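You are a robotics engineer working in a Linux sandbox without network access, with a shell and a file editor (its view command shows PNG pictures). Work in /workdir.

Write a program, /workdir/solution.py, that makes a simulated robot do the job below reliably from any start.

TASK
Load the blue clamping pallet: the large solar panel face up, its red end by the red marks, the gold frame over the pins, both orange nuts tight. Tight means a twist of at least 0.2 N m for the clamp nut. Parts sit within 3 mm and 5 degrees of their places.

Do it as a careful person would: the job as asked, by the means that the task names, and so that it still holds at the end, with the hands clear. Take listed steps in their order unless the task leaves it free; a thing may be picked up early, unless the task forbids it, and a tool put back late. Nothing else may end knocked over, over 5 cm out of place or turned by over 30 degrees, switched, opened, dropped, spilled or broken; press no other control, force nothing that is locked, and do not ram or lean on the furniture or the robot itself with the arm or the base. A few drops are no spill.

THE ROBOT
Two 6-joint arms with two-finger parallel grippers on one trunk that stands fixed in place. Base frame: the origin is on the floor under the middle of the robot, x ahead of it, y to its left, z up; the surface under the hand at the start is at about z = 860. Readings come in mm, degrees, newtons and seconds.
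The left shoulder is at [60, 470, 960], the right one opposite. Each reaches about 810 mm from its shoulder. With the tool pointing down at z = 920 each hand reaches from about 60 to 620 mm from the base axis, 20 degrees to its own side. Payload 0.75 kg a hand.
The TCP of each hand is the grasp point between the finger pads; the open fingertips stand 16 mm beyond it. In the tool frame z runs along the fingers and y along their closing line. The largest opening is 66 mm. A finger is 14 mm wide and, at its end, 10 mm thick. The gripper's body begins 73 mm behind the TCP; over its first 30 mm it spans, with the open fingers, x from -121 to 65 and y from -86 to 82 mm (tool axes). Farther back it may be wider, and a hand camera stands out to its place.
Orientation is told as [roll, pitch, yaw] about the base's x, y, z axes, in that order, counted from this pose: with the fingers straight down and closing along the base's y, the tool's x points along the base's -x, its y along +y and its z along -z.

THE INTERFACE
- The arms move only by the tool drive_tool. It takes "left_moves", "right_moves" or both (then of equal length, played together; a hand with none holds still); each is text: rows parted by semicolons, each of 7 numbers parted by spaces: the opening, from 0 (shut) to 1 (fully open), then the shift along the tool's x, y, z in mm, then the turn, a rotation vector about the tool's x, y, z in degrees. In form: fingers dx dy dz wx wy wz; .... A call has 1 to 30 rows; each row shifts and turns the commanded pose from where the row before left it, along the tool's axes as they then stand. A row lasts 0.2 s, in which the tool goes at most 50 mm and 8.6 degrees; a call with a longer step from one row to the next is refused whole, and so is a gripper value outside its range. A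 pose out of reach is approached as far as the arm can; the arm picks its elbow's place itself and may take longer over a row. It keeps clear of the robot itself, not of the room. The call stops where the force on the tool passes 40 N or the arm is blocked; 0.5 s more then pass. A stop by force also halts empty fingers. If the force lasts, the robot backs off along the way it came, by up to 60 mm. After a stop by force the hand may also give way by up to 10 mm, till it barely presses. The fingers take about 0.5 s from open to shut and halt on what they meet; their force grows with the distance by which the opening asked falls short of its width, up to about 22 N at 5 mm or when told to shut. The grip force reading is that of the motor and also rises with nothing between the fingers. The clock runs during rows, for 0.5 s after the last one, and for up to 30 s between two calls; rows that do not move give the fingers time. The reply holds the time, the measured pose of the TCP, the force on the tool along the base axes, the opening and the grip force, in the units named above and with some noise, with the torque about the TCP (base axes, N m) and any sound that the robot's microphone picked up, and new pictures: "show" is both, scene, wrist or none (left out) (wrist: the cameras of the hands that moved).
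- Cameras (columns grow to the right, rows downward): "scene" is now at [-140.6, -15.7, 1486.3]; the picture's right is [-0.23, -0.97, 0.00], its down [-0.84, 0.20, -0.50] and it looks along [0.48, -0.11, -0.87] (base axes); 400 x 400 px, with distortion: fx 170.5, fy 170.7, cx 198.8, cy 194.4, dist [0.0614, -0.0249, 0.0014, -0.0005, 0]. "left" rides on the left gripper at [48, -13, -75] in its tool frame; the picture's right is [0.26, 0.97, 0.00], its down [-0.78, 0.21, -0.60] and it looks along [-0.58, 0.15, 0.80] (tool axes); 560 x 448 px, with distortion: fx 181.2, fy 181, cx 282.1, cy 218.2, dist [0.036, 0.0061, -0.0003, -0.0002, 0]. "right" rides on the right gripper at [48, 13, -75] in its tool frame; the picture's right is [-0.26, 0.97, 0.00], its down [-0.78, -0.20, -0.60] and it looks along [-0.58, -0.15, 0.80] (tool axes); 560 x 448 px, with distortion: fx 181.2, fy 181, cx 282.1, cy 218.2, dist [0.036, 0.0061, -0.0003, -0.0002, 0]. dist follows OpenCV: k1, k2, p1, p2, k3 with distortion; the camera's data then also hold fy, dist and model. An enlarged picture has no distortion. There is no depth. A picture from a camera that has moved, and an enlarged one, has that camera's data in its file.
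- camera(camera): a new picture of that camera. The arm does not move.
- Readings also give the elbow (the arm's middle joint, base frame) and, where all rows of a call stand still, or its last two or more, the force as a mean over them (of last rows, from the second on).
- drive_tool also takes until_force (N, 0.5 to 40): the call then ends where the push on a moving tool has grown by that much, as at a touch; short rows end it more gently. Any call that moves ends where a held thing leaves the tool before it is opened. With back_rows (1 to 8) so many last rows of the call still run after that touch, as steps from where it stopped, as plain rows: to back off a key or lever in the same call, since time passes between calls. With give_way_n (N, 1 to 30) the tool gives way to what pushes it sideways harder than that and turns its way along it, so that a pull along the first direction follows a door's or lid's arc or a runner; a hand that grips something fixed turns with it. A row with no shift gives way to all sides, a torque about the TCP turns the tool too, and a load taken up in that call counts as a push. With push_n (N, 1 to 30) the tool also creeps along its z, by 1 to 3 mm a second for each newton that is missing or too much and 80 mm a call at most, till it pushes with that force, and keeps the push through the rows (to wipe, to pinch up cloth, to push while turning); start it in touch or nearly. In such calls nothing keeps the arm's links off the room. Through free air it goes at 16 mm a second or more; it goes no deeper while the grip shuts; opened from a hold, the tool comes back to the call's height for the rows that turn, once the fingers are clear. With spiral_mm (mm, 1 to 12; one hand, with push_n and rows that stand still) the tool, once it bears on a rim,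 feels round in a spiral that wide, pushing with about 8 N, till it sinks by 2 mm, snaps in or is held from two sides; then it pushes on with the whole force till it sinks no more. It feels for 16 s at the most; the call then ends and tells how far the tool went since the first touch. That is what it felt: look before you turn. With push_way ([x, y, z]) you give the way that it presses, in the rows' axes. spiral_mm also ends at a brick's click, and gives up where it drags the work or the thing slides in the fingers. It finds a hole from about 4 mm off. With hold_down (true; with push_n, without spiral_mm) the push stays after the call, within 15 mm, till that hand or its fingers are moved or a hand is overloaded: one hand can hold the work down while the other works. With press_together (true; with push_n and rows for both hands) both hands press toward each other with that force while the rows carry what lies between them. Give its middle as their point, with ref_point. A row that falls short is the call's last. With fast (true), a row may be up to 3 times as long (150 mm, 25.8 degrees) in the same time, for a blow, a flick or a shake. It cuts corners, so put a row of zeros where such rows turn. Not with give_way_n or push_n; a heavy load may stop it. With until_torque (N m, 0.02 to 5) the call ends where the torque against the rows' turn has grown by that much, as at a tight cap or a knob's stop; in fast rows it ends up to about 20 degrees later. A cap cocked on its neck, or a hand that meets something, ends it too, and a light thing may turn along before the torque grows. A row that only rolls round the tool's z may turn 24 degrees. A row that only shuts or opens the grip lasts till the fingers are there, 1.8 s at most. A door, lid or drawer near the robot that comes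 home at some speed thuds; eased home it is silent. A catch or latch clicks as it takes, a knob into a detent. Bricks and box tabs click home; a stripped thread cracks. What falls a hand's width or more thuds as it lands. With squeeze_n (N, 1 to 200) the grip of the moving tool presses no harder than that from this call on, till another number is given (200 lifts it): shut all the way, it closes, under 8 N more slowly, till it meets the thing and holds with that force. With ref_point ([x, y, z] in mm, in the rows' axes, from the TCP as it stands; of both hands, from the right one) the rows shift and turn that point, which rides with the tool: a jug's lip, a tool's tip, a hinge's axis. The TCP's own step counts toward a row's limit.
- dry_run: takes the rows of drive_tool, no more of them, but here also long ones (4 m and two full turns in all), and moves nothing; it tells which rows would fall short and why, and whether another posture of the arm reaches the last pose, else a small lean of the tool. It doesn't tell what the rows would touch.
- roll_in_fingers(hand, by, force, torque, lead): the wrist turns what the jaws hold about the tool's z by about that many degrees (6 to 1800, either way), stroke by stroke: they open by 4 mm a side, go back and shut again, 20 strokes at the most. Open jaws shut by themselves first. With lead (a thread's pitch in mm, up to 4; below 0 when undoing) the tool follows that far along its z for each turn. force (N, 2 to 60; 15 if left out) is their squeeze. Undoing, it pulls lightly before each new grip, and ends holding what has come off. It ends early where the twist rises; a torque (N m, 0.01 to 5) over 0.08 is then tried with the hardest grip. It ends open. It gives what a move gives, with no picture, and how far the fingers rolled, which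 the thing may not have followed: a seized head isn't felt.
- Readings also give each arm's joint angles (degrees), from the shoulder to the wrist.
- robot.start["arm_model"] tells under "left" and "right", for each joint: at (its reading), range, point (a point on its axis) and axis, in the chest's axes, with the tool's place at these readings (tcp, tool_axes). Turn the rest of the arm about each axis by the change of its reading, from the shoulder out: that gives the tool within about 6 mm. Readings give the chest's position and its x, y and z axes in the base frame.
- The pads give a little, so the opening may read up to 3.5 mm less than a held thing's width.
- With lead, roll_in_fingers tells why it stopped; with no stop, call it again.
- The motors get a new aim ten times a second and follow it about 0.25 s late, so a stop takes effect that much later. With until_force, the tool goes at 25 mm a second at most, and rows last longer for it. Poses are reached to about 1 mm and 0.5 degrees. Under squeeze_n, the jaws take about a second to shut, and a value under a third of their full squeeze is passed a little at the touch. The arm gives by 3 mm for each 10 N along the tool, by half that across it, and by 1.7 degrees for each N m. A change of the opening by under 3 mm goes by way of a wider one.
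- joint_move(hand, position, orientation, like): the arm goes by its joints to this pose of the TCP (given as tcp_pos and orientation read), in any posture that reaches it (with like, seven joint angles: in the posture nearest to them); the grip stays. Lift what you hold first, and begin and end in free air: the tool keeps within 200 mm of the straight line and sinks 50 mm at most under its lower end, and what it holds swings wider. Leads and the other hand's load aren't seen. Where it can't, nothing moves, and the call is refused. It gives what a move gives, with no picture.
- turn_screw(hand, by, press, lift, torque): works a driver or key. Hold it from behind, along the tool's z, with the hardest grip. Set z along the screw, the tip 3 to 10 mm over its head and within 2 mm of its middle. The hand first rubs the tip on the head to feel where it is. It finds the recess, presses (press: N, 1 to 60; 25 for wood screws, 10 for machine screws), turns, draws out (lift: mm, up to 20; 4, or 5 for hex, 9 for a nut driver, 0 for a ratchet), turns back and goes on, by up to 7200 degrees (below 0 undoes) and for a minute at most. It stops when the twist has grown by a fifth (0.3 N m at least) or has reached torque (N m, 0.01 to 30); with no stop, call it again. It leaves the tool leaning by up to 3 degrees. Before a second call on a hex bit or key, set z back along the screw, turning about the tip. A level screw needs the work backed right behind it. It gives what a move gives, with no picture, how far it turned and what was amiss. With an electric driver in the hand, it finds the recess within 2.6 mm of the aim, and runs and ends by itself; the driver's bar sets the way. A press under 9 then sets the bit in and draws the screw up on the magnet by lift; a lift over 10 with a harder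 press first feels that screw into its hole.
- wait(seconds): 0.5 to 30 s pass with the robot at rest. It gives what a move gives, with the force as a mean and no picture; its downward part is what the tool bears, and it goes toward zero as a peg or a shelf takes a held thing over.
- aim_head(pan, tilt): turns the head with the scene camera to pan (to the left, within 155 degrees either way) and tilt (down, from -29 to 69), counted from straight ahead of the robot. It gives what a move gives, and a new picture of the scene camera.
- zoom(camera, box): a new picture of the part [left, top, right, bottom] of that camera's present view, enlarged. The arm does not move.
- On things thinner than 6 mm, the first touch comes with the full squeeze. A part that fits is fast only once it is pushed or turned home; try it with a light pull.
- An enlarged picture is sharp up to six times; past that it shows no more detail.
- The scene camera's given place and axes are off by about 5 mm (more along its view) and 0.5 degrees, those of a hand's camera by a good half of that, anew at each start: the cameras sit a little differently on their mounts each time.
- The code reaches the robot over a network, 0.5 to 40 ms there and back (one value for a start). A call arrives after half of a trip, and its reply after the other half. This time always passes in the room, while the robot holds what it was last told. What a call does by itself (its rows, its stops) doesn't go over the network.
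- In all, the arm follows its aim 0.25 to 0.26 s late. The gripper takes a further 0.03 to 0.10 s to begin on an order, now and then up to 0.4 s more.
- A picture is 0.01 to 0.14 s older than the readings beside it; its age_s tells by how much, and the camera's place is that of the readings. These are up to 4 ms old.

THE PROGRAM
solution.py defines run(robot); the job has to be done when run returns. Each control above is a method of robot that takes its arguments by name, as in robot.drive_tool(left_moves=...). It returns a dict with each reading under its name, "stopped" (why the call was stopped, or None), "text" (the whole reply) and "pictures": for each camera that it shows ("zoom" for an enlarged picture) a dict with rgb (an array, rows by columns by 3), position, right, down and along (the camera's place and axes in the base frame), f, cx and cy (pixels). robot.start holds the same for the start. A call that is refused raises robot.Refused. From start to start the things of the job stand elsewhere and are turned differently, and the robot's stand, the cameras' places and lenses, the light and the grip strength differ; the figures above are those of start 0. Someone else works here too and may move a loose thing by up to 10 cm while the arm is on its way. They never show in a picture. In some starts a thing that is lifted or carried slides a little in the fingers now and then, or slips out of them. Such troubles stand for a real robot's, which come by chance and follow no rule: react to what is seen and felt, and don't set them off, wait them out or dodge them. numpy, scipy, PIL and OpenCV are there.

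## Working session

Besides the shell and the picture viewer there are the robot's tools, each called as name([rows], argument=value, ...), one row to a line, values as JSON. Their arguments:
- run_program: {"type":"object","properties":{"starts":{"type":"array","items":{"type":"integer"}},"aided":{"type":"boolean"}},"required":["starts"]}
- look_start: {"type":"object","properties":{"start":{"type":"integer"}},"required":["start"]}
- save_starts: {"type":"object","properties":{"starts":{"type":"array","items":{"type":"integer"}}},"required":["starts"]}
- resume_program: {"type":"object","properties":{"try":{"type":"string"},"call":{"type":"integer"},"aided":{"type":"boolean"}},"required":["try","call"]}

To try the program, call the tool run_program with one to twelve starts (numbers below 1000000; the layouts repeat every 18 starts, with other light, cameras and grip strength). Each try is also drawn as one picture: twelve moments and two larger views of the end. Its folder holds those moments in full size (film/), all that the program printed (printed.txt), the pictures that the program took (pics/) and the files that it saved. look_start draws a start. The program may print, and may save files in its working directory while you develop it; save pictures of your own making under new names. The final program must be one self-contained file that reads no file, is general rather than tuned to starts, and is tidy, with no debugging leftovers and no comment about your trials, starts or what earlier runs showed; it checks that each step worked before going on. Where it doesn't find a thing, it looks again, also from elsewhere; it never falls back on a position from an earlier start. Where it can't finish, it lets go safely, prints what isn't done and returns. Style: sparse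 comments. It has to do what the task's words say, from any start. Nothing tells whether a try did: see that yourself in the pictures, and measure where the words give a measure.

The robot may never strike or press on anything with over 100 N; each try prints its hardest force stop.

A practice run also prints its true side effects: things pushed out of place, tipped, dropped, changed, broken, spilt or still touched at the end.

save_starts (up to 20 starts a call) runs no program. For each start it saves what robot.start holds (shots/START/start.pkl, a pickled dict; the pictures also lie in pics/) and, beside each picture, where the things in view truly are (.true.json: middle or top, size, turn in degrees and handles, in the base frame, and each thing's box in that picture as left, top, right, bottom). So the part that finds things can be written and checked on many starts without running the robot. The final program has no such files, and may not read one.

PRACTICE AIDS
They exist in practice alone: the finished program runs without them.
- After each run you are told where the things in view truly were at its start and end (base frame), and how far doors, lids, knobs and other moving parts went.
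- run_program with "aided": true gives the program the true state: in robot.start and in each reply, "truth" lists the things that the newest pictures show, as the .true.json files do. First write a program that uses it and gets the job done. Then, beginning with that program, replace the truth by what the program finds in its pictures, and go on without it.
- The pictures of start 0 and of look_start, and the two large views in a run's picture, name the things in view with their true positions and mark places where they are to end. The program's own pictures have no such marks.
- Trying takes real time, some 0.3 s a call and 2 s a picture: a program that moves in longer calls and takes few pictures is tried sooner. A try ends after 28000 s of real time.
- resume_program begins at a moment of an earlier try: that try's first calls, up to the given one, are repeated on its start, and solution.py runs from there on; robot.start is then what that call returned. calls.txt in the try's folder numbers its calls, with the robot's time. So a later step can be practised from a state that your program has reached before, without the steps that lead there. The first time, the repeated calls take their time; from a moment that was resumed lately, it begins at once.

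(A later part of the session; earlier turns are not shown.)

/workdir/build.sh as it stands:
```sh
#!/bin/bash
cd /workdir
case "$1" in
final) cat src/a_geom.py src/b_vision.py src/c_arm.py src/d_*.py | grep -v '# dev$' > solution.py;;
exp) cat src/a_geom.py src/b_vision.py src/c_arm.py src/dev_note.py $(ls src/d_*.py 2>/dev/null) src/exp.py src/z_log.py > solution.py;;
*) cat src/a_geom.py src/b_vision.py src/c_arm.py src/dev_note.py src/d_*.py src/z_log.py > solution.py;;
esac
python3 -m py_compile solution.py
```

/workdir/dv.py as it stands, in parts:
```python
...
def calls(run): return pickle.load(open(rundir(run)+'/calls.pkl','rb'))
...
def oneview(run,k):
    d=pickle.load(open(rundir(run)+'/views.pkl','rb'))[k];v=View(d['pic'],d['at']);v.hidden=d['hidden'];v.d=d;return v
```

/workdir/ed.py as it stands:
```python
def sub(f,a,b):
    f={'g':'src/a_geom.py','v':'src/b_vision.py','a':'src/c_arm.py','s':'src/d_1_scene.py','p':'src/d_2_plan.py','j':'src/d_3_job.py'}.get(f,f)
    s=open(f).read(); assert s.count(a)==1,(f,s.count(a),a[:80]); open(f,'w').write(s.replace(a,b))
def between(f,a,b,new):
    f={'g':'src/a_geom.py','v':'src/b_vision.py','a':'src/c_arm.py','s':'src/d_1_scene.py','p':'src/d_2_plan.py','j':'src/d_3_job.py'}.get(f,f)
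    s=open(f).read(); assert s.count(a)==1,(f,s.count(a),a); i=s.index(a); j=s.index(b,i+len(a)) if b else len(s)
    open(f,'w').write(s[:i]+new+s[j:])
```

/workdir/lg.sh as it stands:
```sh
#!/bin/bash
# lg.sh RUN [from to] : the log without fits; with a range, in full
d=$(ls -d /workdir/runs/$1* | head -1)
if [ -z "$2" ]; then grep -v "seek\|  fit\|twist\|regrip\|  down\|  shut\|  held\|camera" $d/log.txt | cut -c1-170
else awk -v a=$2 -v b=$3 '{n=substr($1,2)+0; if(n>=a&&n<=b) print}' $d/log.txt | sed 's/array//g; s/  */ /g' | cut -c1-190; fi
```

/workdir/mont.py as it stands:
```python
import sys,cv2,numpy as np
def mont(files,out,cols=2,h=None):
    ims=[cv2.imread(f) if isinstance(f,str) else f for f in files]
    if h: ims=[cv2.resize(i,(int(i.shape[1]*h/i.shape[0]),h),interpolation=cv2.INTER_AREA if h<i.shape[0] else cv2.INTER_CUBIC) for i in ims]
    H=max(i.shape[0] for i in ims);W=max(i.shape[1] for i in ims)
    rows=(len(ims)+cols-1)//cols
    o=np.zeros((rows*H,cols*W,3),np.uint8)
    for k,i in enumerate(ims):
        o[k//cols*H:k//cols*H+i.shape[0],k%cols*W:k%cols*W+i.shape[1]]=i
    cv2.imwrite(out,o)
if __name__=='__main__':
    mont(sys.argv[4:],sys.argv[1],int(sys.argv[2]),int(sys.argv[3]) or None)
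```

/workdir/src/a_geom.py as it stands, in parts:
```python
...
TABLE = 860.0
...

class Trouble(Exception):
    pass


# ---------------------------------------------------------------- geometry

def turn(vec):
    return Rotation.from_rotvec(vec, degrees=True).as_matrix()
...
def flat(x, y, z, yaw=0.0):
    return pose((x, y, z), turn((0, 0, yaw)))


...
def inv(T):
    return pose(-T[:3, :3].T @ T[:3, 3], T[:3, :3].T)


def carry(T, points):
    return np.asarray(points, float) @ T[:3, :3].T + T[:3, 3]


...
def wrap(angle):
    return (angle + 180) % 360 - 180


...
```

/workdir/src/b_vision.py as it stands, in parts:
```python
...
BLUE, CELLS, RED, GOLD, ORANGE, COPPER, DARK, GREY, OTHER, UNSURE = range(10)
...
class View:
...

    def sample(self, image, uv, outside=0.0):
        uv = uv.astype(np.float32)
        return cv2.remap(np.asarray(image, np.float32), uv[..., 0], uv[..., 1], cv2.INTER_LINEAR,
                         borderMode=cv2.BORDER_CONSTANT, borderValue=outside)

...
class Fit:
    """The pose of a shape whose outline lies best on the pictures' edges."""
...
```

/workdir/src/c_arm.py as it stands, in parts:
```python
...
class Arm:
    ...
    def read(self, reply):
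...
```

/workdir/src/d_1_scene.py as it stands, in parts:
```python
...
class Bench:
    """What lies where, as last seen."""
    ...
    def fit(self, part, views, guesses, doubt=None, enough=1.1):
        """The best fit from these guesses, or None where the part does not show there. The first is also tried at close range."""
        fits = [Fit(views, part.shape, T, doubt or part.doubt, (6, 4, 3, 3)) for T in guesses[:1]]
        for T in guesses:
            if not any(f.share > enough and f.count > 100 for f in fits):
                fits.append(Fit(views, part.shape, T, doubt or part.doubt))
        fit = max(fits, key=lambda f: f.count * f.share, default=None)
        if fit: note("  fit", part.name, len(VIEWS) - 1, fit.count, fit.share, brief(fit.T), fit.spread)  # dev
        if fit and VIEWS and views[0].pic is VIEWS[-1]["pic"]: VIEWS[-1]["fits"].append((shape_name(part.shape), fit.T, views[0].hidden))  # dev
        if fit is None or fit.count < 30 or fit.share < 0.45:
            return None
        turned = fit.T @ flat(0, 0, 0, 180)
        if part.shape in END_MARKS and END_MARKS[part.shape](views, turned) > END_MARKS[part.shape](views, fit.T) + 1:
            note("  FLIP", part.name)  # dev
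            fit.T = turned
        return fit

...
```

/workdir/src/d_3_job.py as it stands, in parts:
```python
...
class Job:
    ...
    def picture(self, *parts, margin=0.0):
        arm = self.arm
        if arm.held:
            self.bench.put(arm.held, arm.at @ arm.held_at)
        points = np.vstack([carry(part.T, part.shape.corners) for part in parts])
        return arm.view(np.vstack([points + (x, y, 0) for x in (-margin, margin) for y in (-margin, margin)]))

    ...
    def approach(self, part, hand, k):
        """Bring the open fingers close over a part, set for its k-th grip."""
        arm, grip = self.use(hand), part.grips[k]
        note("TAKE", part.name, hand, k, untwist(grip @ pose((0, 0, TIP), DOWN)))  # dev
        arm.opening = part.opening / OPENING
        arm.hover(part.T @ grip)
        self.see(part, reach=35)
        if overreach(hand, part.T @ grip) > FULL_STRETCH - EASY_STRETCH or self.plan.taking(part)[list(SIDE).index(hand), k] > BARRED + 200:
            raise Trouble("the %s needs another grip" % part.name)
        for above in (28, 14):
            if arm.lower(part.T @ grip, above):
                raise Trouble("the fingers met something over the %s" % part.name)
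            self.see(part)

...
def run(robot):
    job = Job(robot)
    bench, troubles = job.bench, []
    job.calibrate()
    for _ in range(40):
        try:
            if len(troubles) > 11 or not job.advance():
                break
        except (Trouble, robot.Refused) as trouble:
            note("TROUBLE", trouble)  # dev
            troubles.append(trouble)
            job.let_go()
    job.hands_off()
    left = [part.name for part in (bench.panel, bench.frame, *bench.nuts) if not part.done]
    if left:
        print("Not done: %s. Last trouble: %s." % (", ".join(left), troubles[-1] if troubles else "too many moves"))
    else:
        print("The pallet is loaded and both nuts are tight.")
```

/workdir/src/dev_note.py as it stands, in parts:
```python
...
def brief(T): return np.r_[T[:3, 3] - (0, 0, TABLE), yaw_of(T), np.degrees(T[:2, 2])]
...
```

```bash
cd /workdir && cat > tmp/e46.py <<'E'
exec(open('/workdir/dv.py').read())
for s in range(108,120):
    C=calls(f'046_start{s}')
    last={}
    for n,k,r in C[-120:]:
        for t in r.get('truth',[]): last[t['name']]=t
    p=last['clamping pallet']
    T=flat(*p['centre'],p['yaw'])
    o=[]
    for n,t in last.items():
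        if 'panel' in n or 'frame' in n: o.append((n[:12],carry(inv(T),t['centre']).round(1),round(wrap(t['yaw']-p['yaw']))))
    print(s,o)
print(last['clamp nut'])
E
python3 tmp/e46.py; ./lg.sh 046_start119 296 356 | grep -v "seek\|slide" | head -30
```

```text
108 [('large solar ', array([0., 0., 1.]), -1), ('clamp frame', array([0.6, 0.8, 7. ]), 0), ('solar panel', array([ 261.3, -312. ,  -17. ]), -120)]
109 [('large solar ', array([0., 0., 1.]), 0), ('clamp frame', array([-1., -0.,  7.]), 0), ('solar panel', array([  8.2, 451.6, -17. ]), 10), ('cracked sola', array([ 98.2, 454.7, -17. ]), 22)]
110 [('large solar ', array([-0.9,  0.4,  1. ]), 1), ('clamp frame', array([-0.9,  0.4,  7. ]), 0), ('solar panel', array([286. , 248.8, -17. ]), -18), ('cracked sola', array([366.9, 209.3, -17. ]), -6)]
111 [('large solar ', array([0.6, 0.8, 2. ]), 0), ('clamp frame', array([0.6, 0.8, 7. ]), 0)]
112 [('large solar ', array([ 0.1, -1. ,  1. ]), 0), ('clamp frame', array([0., 0., 7.]), -1)]
113 [('large solar ', array([ 0.2, -1. ,  1. ]), -1), ('clamp frame', array([-56.3,  35.6,  -2. ]), 26), ('solar panel', array([-410.9,  -32.7,  -17. ]), 107)]
114 [('large solar ', array([0., 0., 1.]), 0), ('clamp frame', array([0., 0., 7.]), 0), ('solar panel', array([  77.8, -429. ,  -17. ]), -155)]
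115 [('large solar ', array([0., 0., 1.]), 0), ('clamp frame', array([0., 0., 7.]), 0)]
116 [('large solar ', array([0.7, 0.7, 1. ]), 0), ('clamp frame', array([0.7, 0.7, 7. ]), 0), ('solar panel', array([-201.5,  375.5,  -17. ]), 53)]
117 [('large solar ', array([-0.7, -0.7,  1. ]), 0), ('clamp frame', array([-0.,  0.,  7.]), 0), ('solar panel', array([-133.7,  304.7,  -17. ]), 51)]
118 [('large solar ', array([-0.7,  0.7,  1. ]), 0), ('clamp frame', array([-0.7,  0.7,  7. ]), 0), ('solar panel', array([324.7, 201.6, -17. ]), -39), ('cracked sola', array([386.1, 135.8, -17. ]), -27)]
119 [('large solar ', array([0., 0., 1.]), 0), ('clamp frame', array([0., 0., 7.]), 0)]
{'name': 'clamp nut', 'centre': [335.0, 123.0, 896.0], 'size': [25.0, 25.0, 14.0], 'yaw': 114.0, 'tilt': 180, 'foot_top_z': [889.0, 903.0]}
#296 fit pallet 63 1002 0.83 [ 384.86 93.74 0.33 -131.7 -0.21 0.32] [0.65 0.48 0.85 0.3 0.26 0.18]
#296 fit nut 63 144 1.0 [ 341.02 315.94 -0.06 -171.02 0.04 0.03] [0.86 0.47 1. 0.5 0.5 3.08]
#296 fit nut 63 132 0.92 [373.33 77.09 16.21 177.5 -0. 0. ] [2.93 0.7 3.67 0.2 0.2 0.2 ]
#296 fit board 63 416 0.97 [ 445.63 -147.38 0.61 91.51 -1.42 -0.12] [0.49 0.84 0.98 0.19 0.41 0.37]
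#298 fit pallet 64 504 0.99 [ 391.72 100.57 0.32 -132.07 0.18 -0.16] [0.19 0.28 0.3 0.23 0.48 0.31]
#299 fit pallet 65 505 0.98 [ 391.73 102.08 1.5 -132.16 0.37 0.04] [0.13 0.2 0.21 0.16 0.31 0.2 ]
#299 USE left [ 0.03 -0.55 1.02 0.13 -1.3 1.46] [0.33 0.33 0.5 0.13 0.24 0.45] [ 391.48 102.62 0.87 -132.15 0.38 -0.01]
#301 fit nut 66 141 0.98 [375.63 85.37 20.63 177.5 0.01 -0.02] [0.42 0.32 0.66 0.2 0.2 0.2 ]
#302 fit nut 67 142 0.99 [376.28 85.57 20.05 177.5 0.01 -0.02] [0.41 0.31 0.66 0.2 0.2 0.2 ]
#302 PLAN nut [1048.06 inf inf]
#302 SLIDE nut left 0 [376.28 85.57 177.5 ] [-42.28 122.38 0. ]
#304 fit nut 68 109 0.76 [377.54 83.9 18.88 177.5 0.01 -0.03] [0.22 0.15 0.46 0.2 0.2 0.2 ]
#347 fit pallet 68 1205 0.86 [ 373.89 121.93 -1.6 -137.25 0.3 0.49] [0.67 0.37 0.83 0.24 0.21 0.13]
#347 fit nut 68 144 1.0 [ 341.01 315.95 -0.06 -170.87 0.04 0.03] [0.87 0.47 1. 0.5 0.5 3.18]
#347 fit nut 68 272 0.94 [361.99 119.67 14.24 177.5 0. 0. ] [2.66 0.75 3.34 0.2 0.2 0.2 ]
#347 fit board 68 416 0.97 [ 445.63 -147.38 0.61 91.51 -1.42 -0.12] [0.5 0.84 0.98 0.19 0.41 0.37]
#349 fit pallet 69 469 0.96 [ 380.44 128.21 -3.68 -137.47 -1.1 0.94] [0.23 0.31 0.36 0.26 0.49 0.27]
#350 fit pallet 70 481 0.96 [ 382.02 127.87 -1.96 -137.4 -1.18 1.02] [0.15 0.19 0.23 0.17 0.32 0.17]
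#350 USE left [ 0.02 -0.07 -0.12 0.1 -0.61 1.52] [0.34 0.33 0.48 0.13 0.23 0.45] [ 382.43 127.25 -1.27 -137.42 -1.12 0.98]
#352 fit nut 71 104 0.72 [366.3 122.98 16.77 177.5 0.01 -0. ] [0.66 0.52 0.94 0.2 0.2 0.2 ]
#353 fit nut 72 101 0.7 [365.86 124.64 18.35 177.5 0.01 -0. ] [0.66 0.54 0.95 0.2 0.2 0.2 ]
#353 PLAN nut [1037.61 inf inf]
#353 SLIDE nut left 0 [365.86 124.64 177.5 ] [-41.86 103.31 0. ]
#355 fit nut 73 95 0.66 [365.77 124.66 19.02 177.5 0.01 -0. ] [0.33 0.19 0.61 0.2 0.2 0.2 ]
```

```bash
cd /workdir && cat > tmp/e1.py <<'E'
exec(open('ed.py').read())
sub('g','''class Trouble(Exception):
    pass
''','''class Trouble(Exception):
    pass


class Misfit(Trouble):
    """A closer look showed that the plan does not fit; nothing has been touched."""
''')
sub('j','''            raise Trouble("the %s needs another grip" % part.name)''','''            raise Misfit("the %s needs another grip" % part.name)''')
sub('j','''        arm = self.arm
        self.surveyed = False
        with contextlib''','''        arm = self.arm
        with contextlib''')
sub('j','''            troubles.append(trouble)
''','''            troubles.append(trouble)
            job.surveyed &= isinstance(trouble, Misfit)
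''')
sub('j','range(40):\n        try:\n            if len(troubles) > 11','range(70):\n        try:\n            if len(troubles) > 24')
sub('s','''        fits = [Fit(views, part.shape, T, doubt or part.doubt, (6, 4, 3, 3)) for T in guesses[:1]]
''','''        def merit(fit):
            sunk = carry(fit.T, part.shape.corners)[:, 2].min() < TABLE - 8
            return fit.count * fit.share ** 2 * (0.5 if sunk else 1)

        if part is self.pallet and not self.frame.done:
            views = [view.without_colour(GOLD) for view in views]
        fits = [Fit(views, part.shape, T, doubt or part.doubt, (6, 4, 3, 3)) for T in guesses[:1]]
''')
sub('s','key=lambda f: f.count * f.share, default','key=merit, default')
sub('v','''    def sample(self, image''','''    def without_colour(self, colour):
        view = copy.copy(self)
        solid = cv2.morphologyEx(np.uint8(self.masks[colour]), cv2.MORPH_OPEN, np.ones((3, 3)))
        view.hidden = self.hidden | cv2.dilate(solid, np.ones((5, 5)))
        return view

    def sample(self, image''')
E
python3 tmp/e1.py && ./build.sh && cat rf.py && cat > tmp/t108.py <<'E'
exec(open('/workdir/dv.py').read())
b=Bench(None)
for run,k in [('046_start108',39),('046_start108',40),('046_start113',47),('046_start115',2),('046_start113',44)]:
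    v=oneview(run,k)
    for n,T,h in v.d['fits']:
        if n.startswith('PALLET') or n.startswith('pallet'):
            b.pallet.shape=eval(n); f=b.fit(b.pallet,[v],[T]); print(run,k,n,brief(T))
b.panel.T=None
v=oneview('046_start115',4);g=flat(476.63,-213.96,860,-93)
b.fit(b.panel,[v],[v.d['fits'][0][1],g])
E
python3 tmp/t108.py
```

```text
# rf.py NAME run:idx ... : refit stored views and draw them
exec(open('dv.py').read())
def note(*a): pass
b=Bench(None);P={'PANEL':b.panel,'FRAME':b.frame,'NUT':b.nuts[0]};ims=[];cache={}
for a in sys.argv[2:]:
    run,k=a.split(':');v=oneview(run,int(k))
    n,T,h=[f for f in v.d['fits'] if f[0]==sys.argv[1]][-1];v.hidden=h;sh=eval(n)
    f=Fit([v],sh,T,P.get(n,b.pallet).doubt);print(a,f.count,round(f.share,2),untwist(inv(T)@f.T).round(1))
    im=up(draw(v,[(sh,f.T,h)]));cv2.putText(im,a,(5,20),0,.7,(0,0,255),2);ims.append(im)
mont(ims,'/workdir/tmp/a.png',3)
#0   fit pallet -1 259 0.6 [325.62 -32.53  -0.26  -8.58   0.18   0.59] [0.13 0.28 0.37 0.29 0.21 0.21]
046_start108 39 pallet_with_panel(0.59,0.50) [325.63 -32.52  -0.28  -8.57   0.18   0.56]
#0   fit pallet -1 253 0.59 [325.63 -32.46   0.59  -8.61   0.17   0.43] [0.14 0.31 0.39 0.29 0.22 0.22]
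046_start108 40 pallet_with_panel(0.59,0.50) [325.64 -32.45   0.58  -8.62   0.18   0.4 ]
#0   fit pallet -1 406 0.92 [345.14 107.74  -0.12 171.18   0.26  -1.  ] [0.21 0.19 0.32 0.37 0.29 0.1 ]
046_start113 47 pallet_with_panel(-0.34,-0.34) [345.3  107.55  -0.19 171.17  -0.06  -0.55]
#0   fit pallet -1 401 0.78 [332.4  -22.93  -0.05 -78.49  -0.71   0.04] [0.07 0.14 0.18 0.17 0.22 0.12]
046_start115 2 PALLET [332.4  -22.93  -0.05 -78.49  -0.71   0.04]
#0   fit panel -1 203 1.0 [ 477.06 -214.41   -0.42  -93.08   -0.21    0.11] [0.21 0.68 0.74 0.93 0.58 0.35]
```

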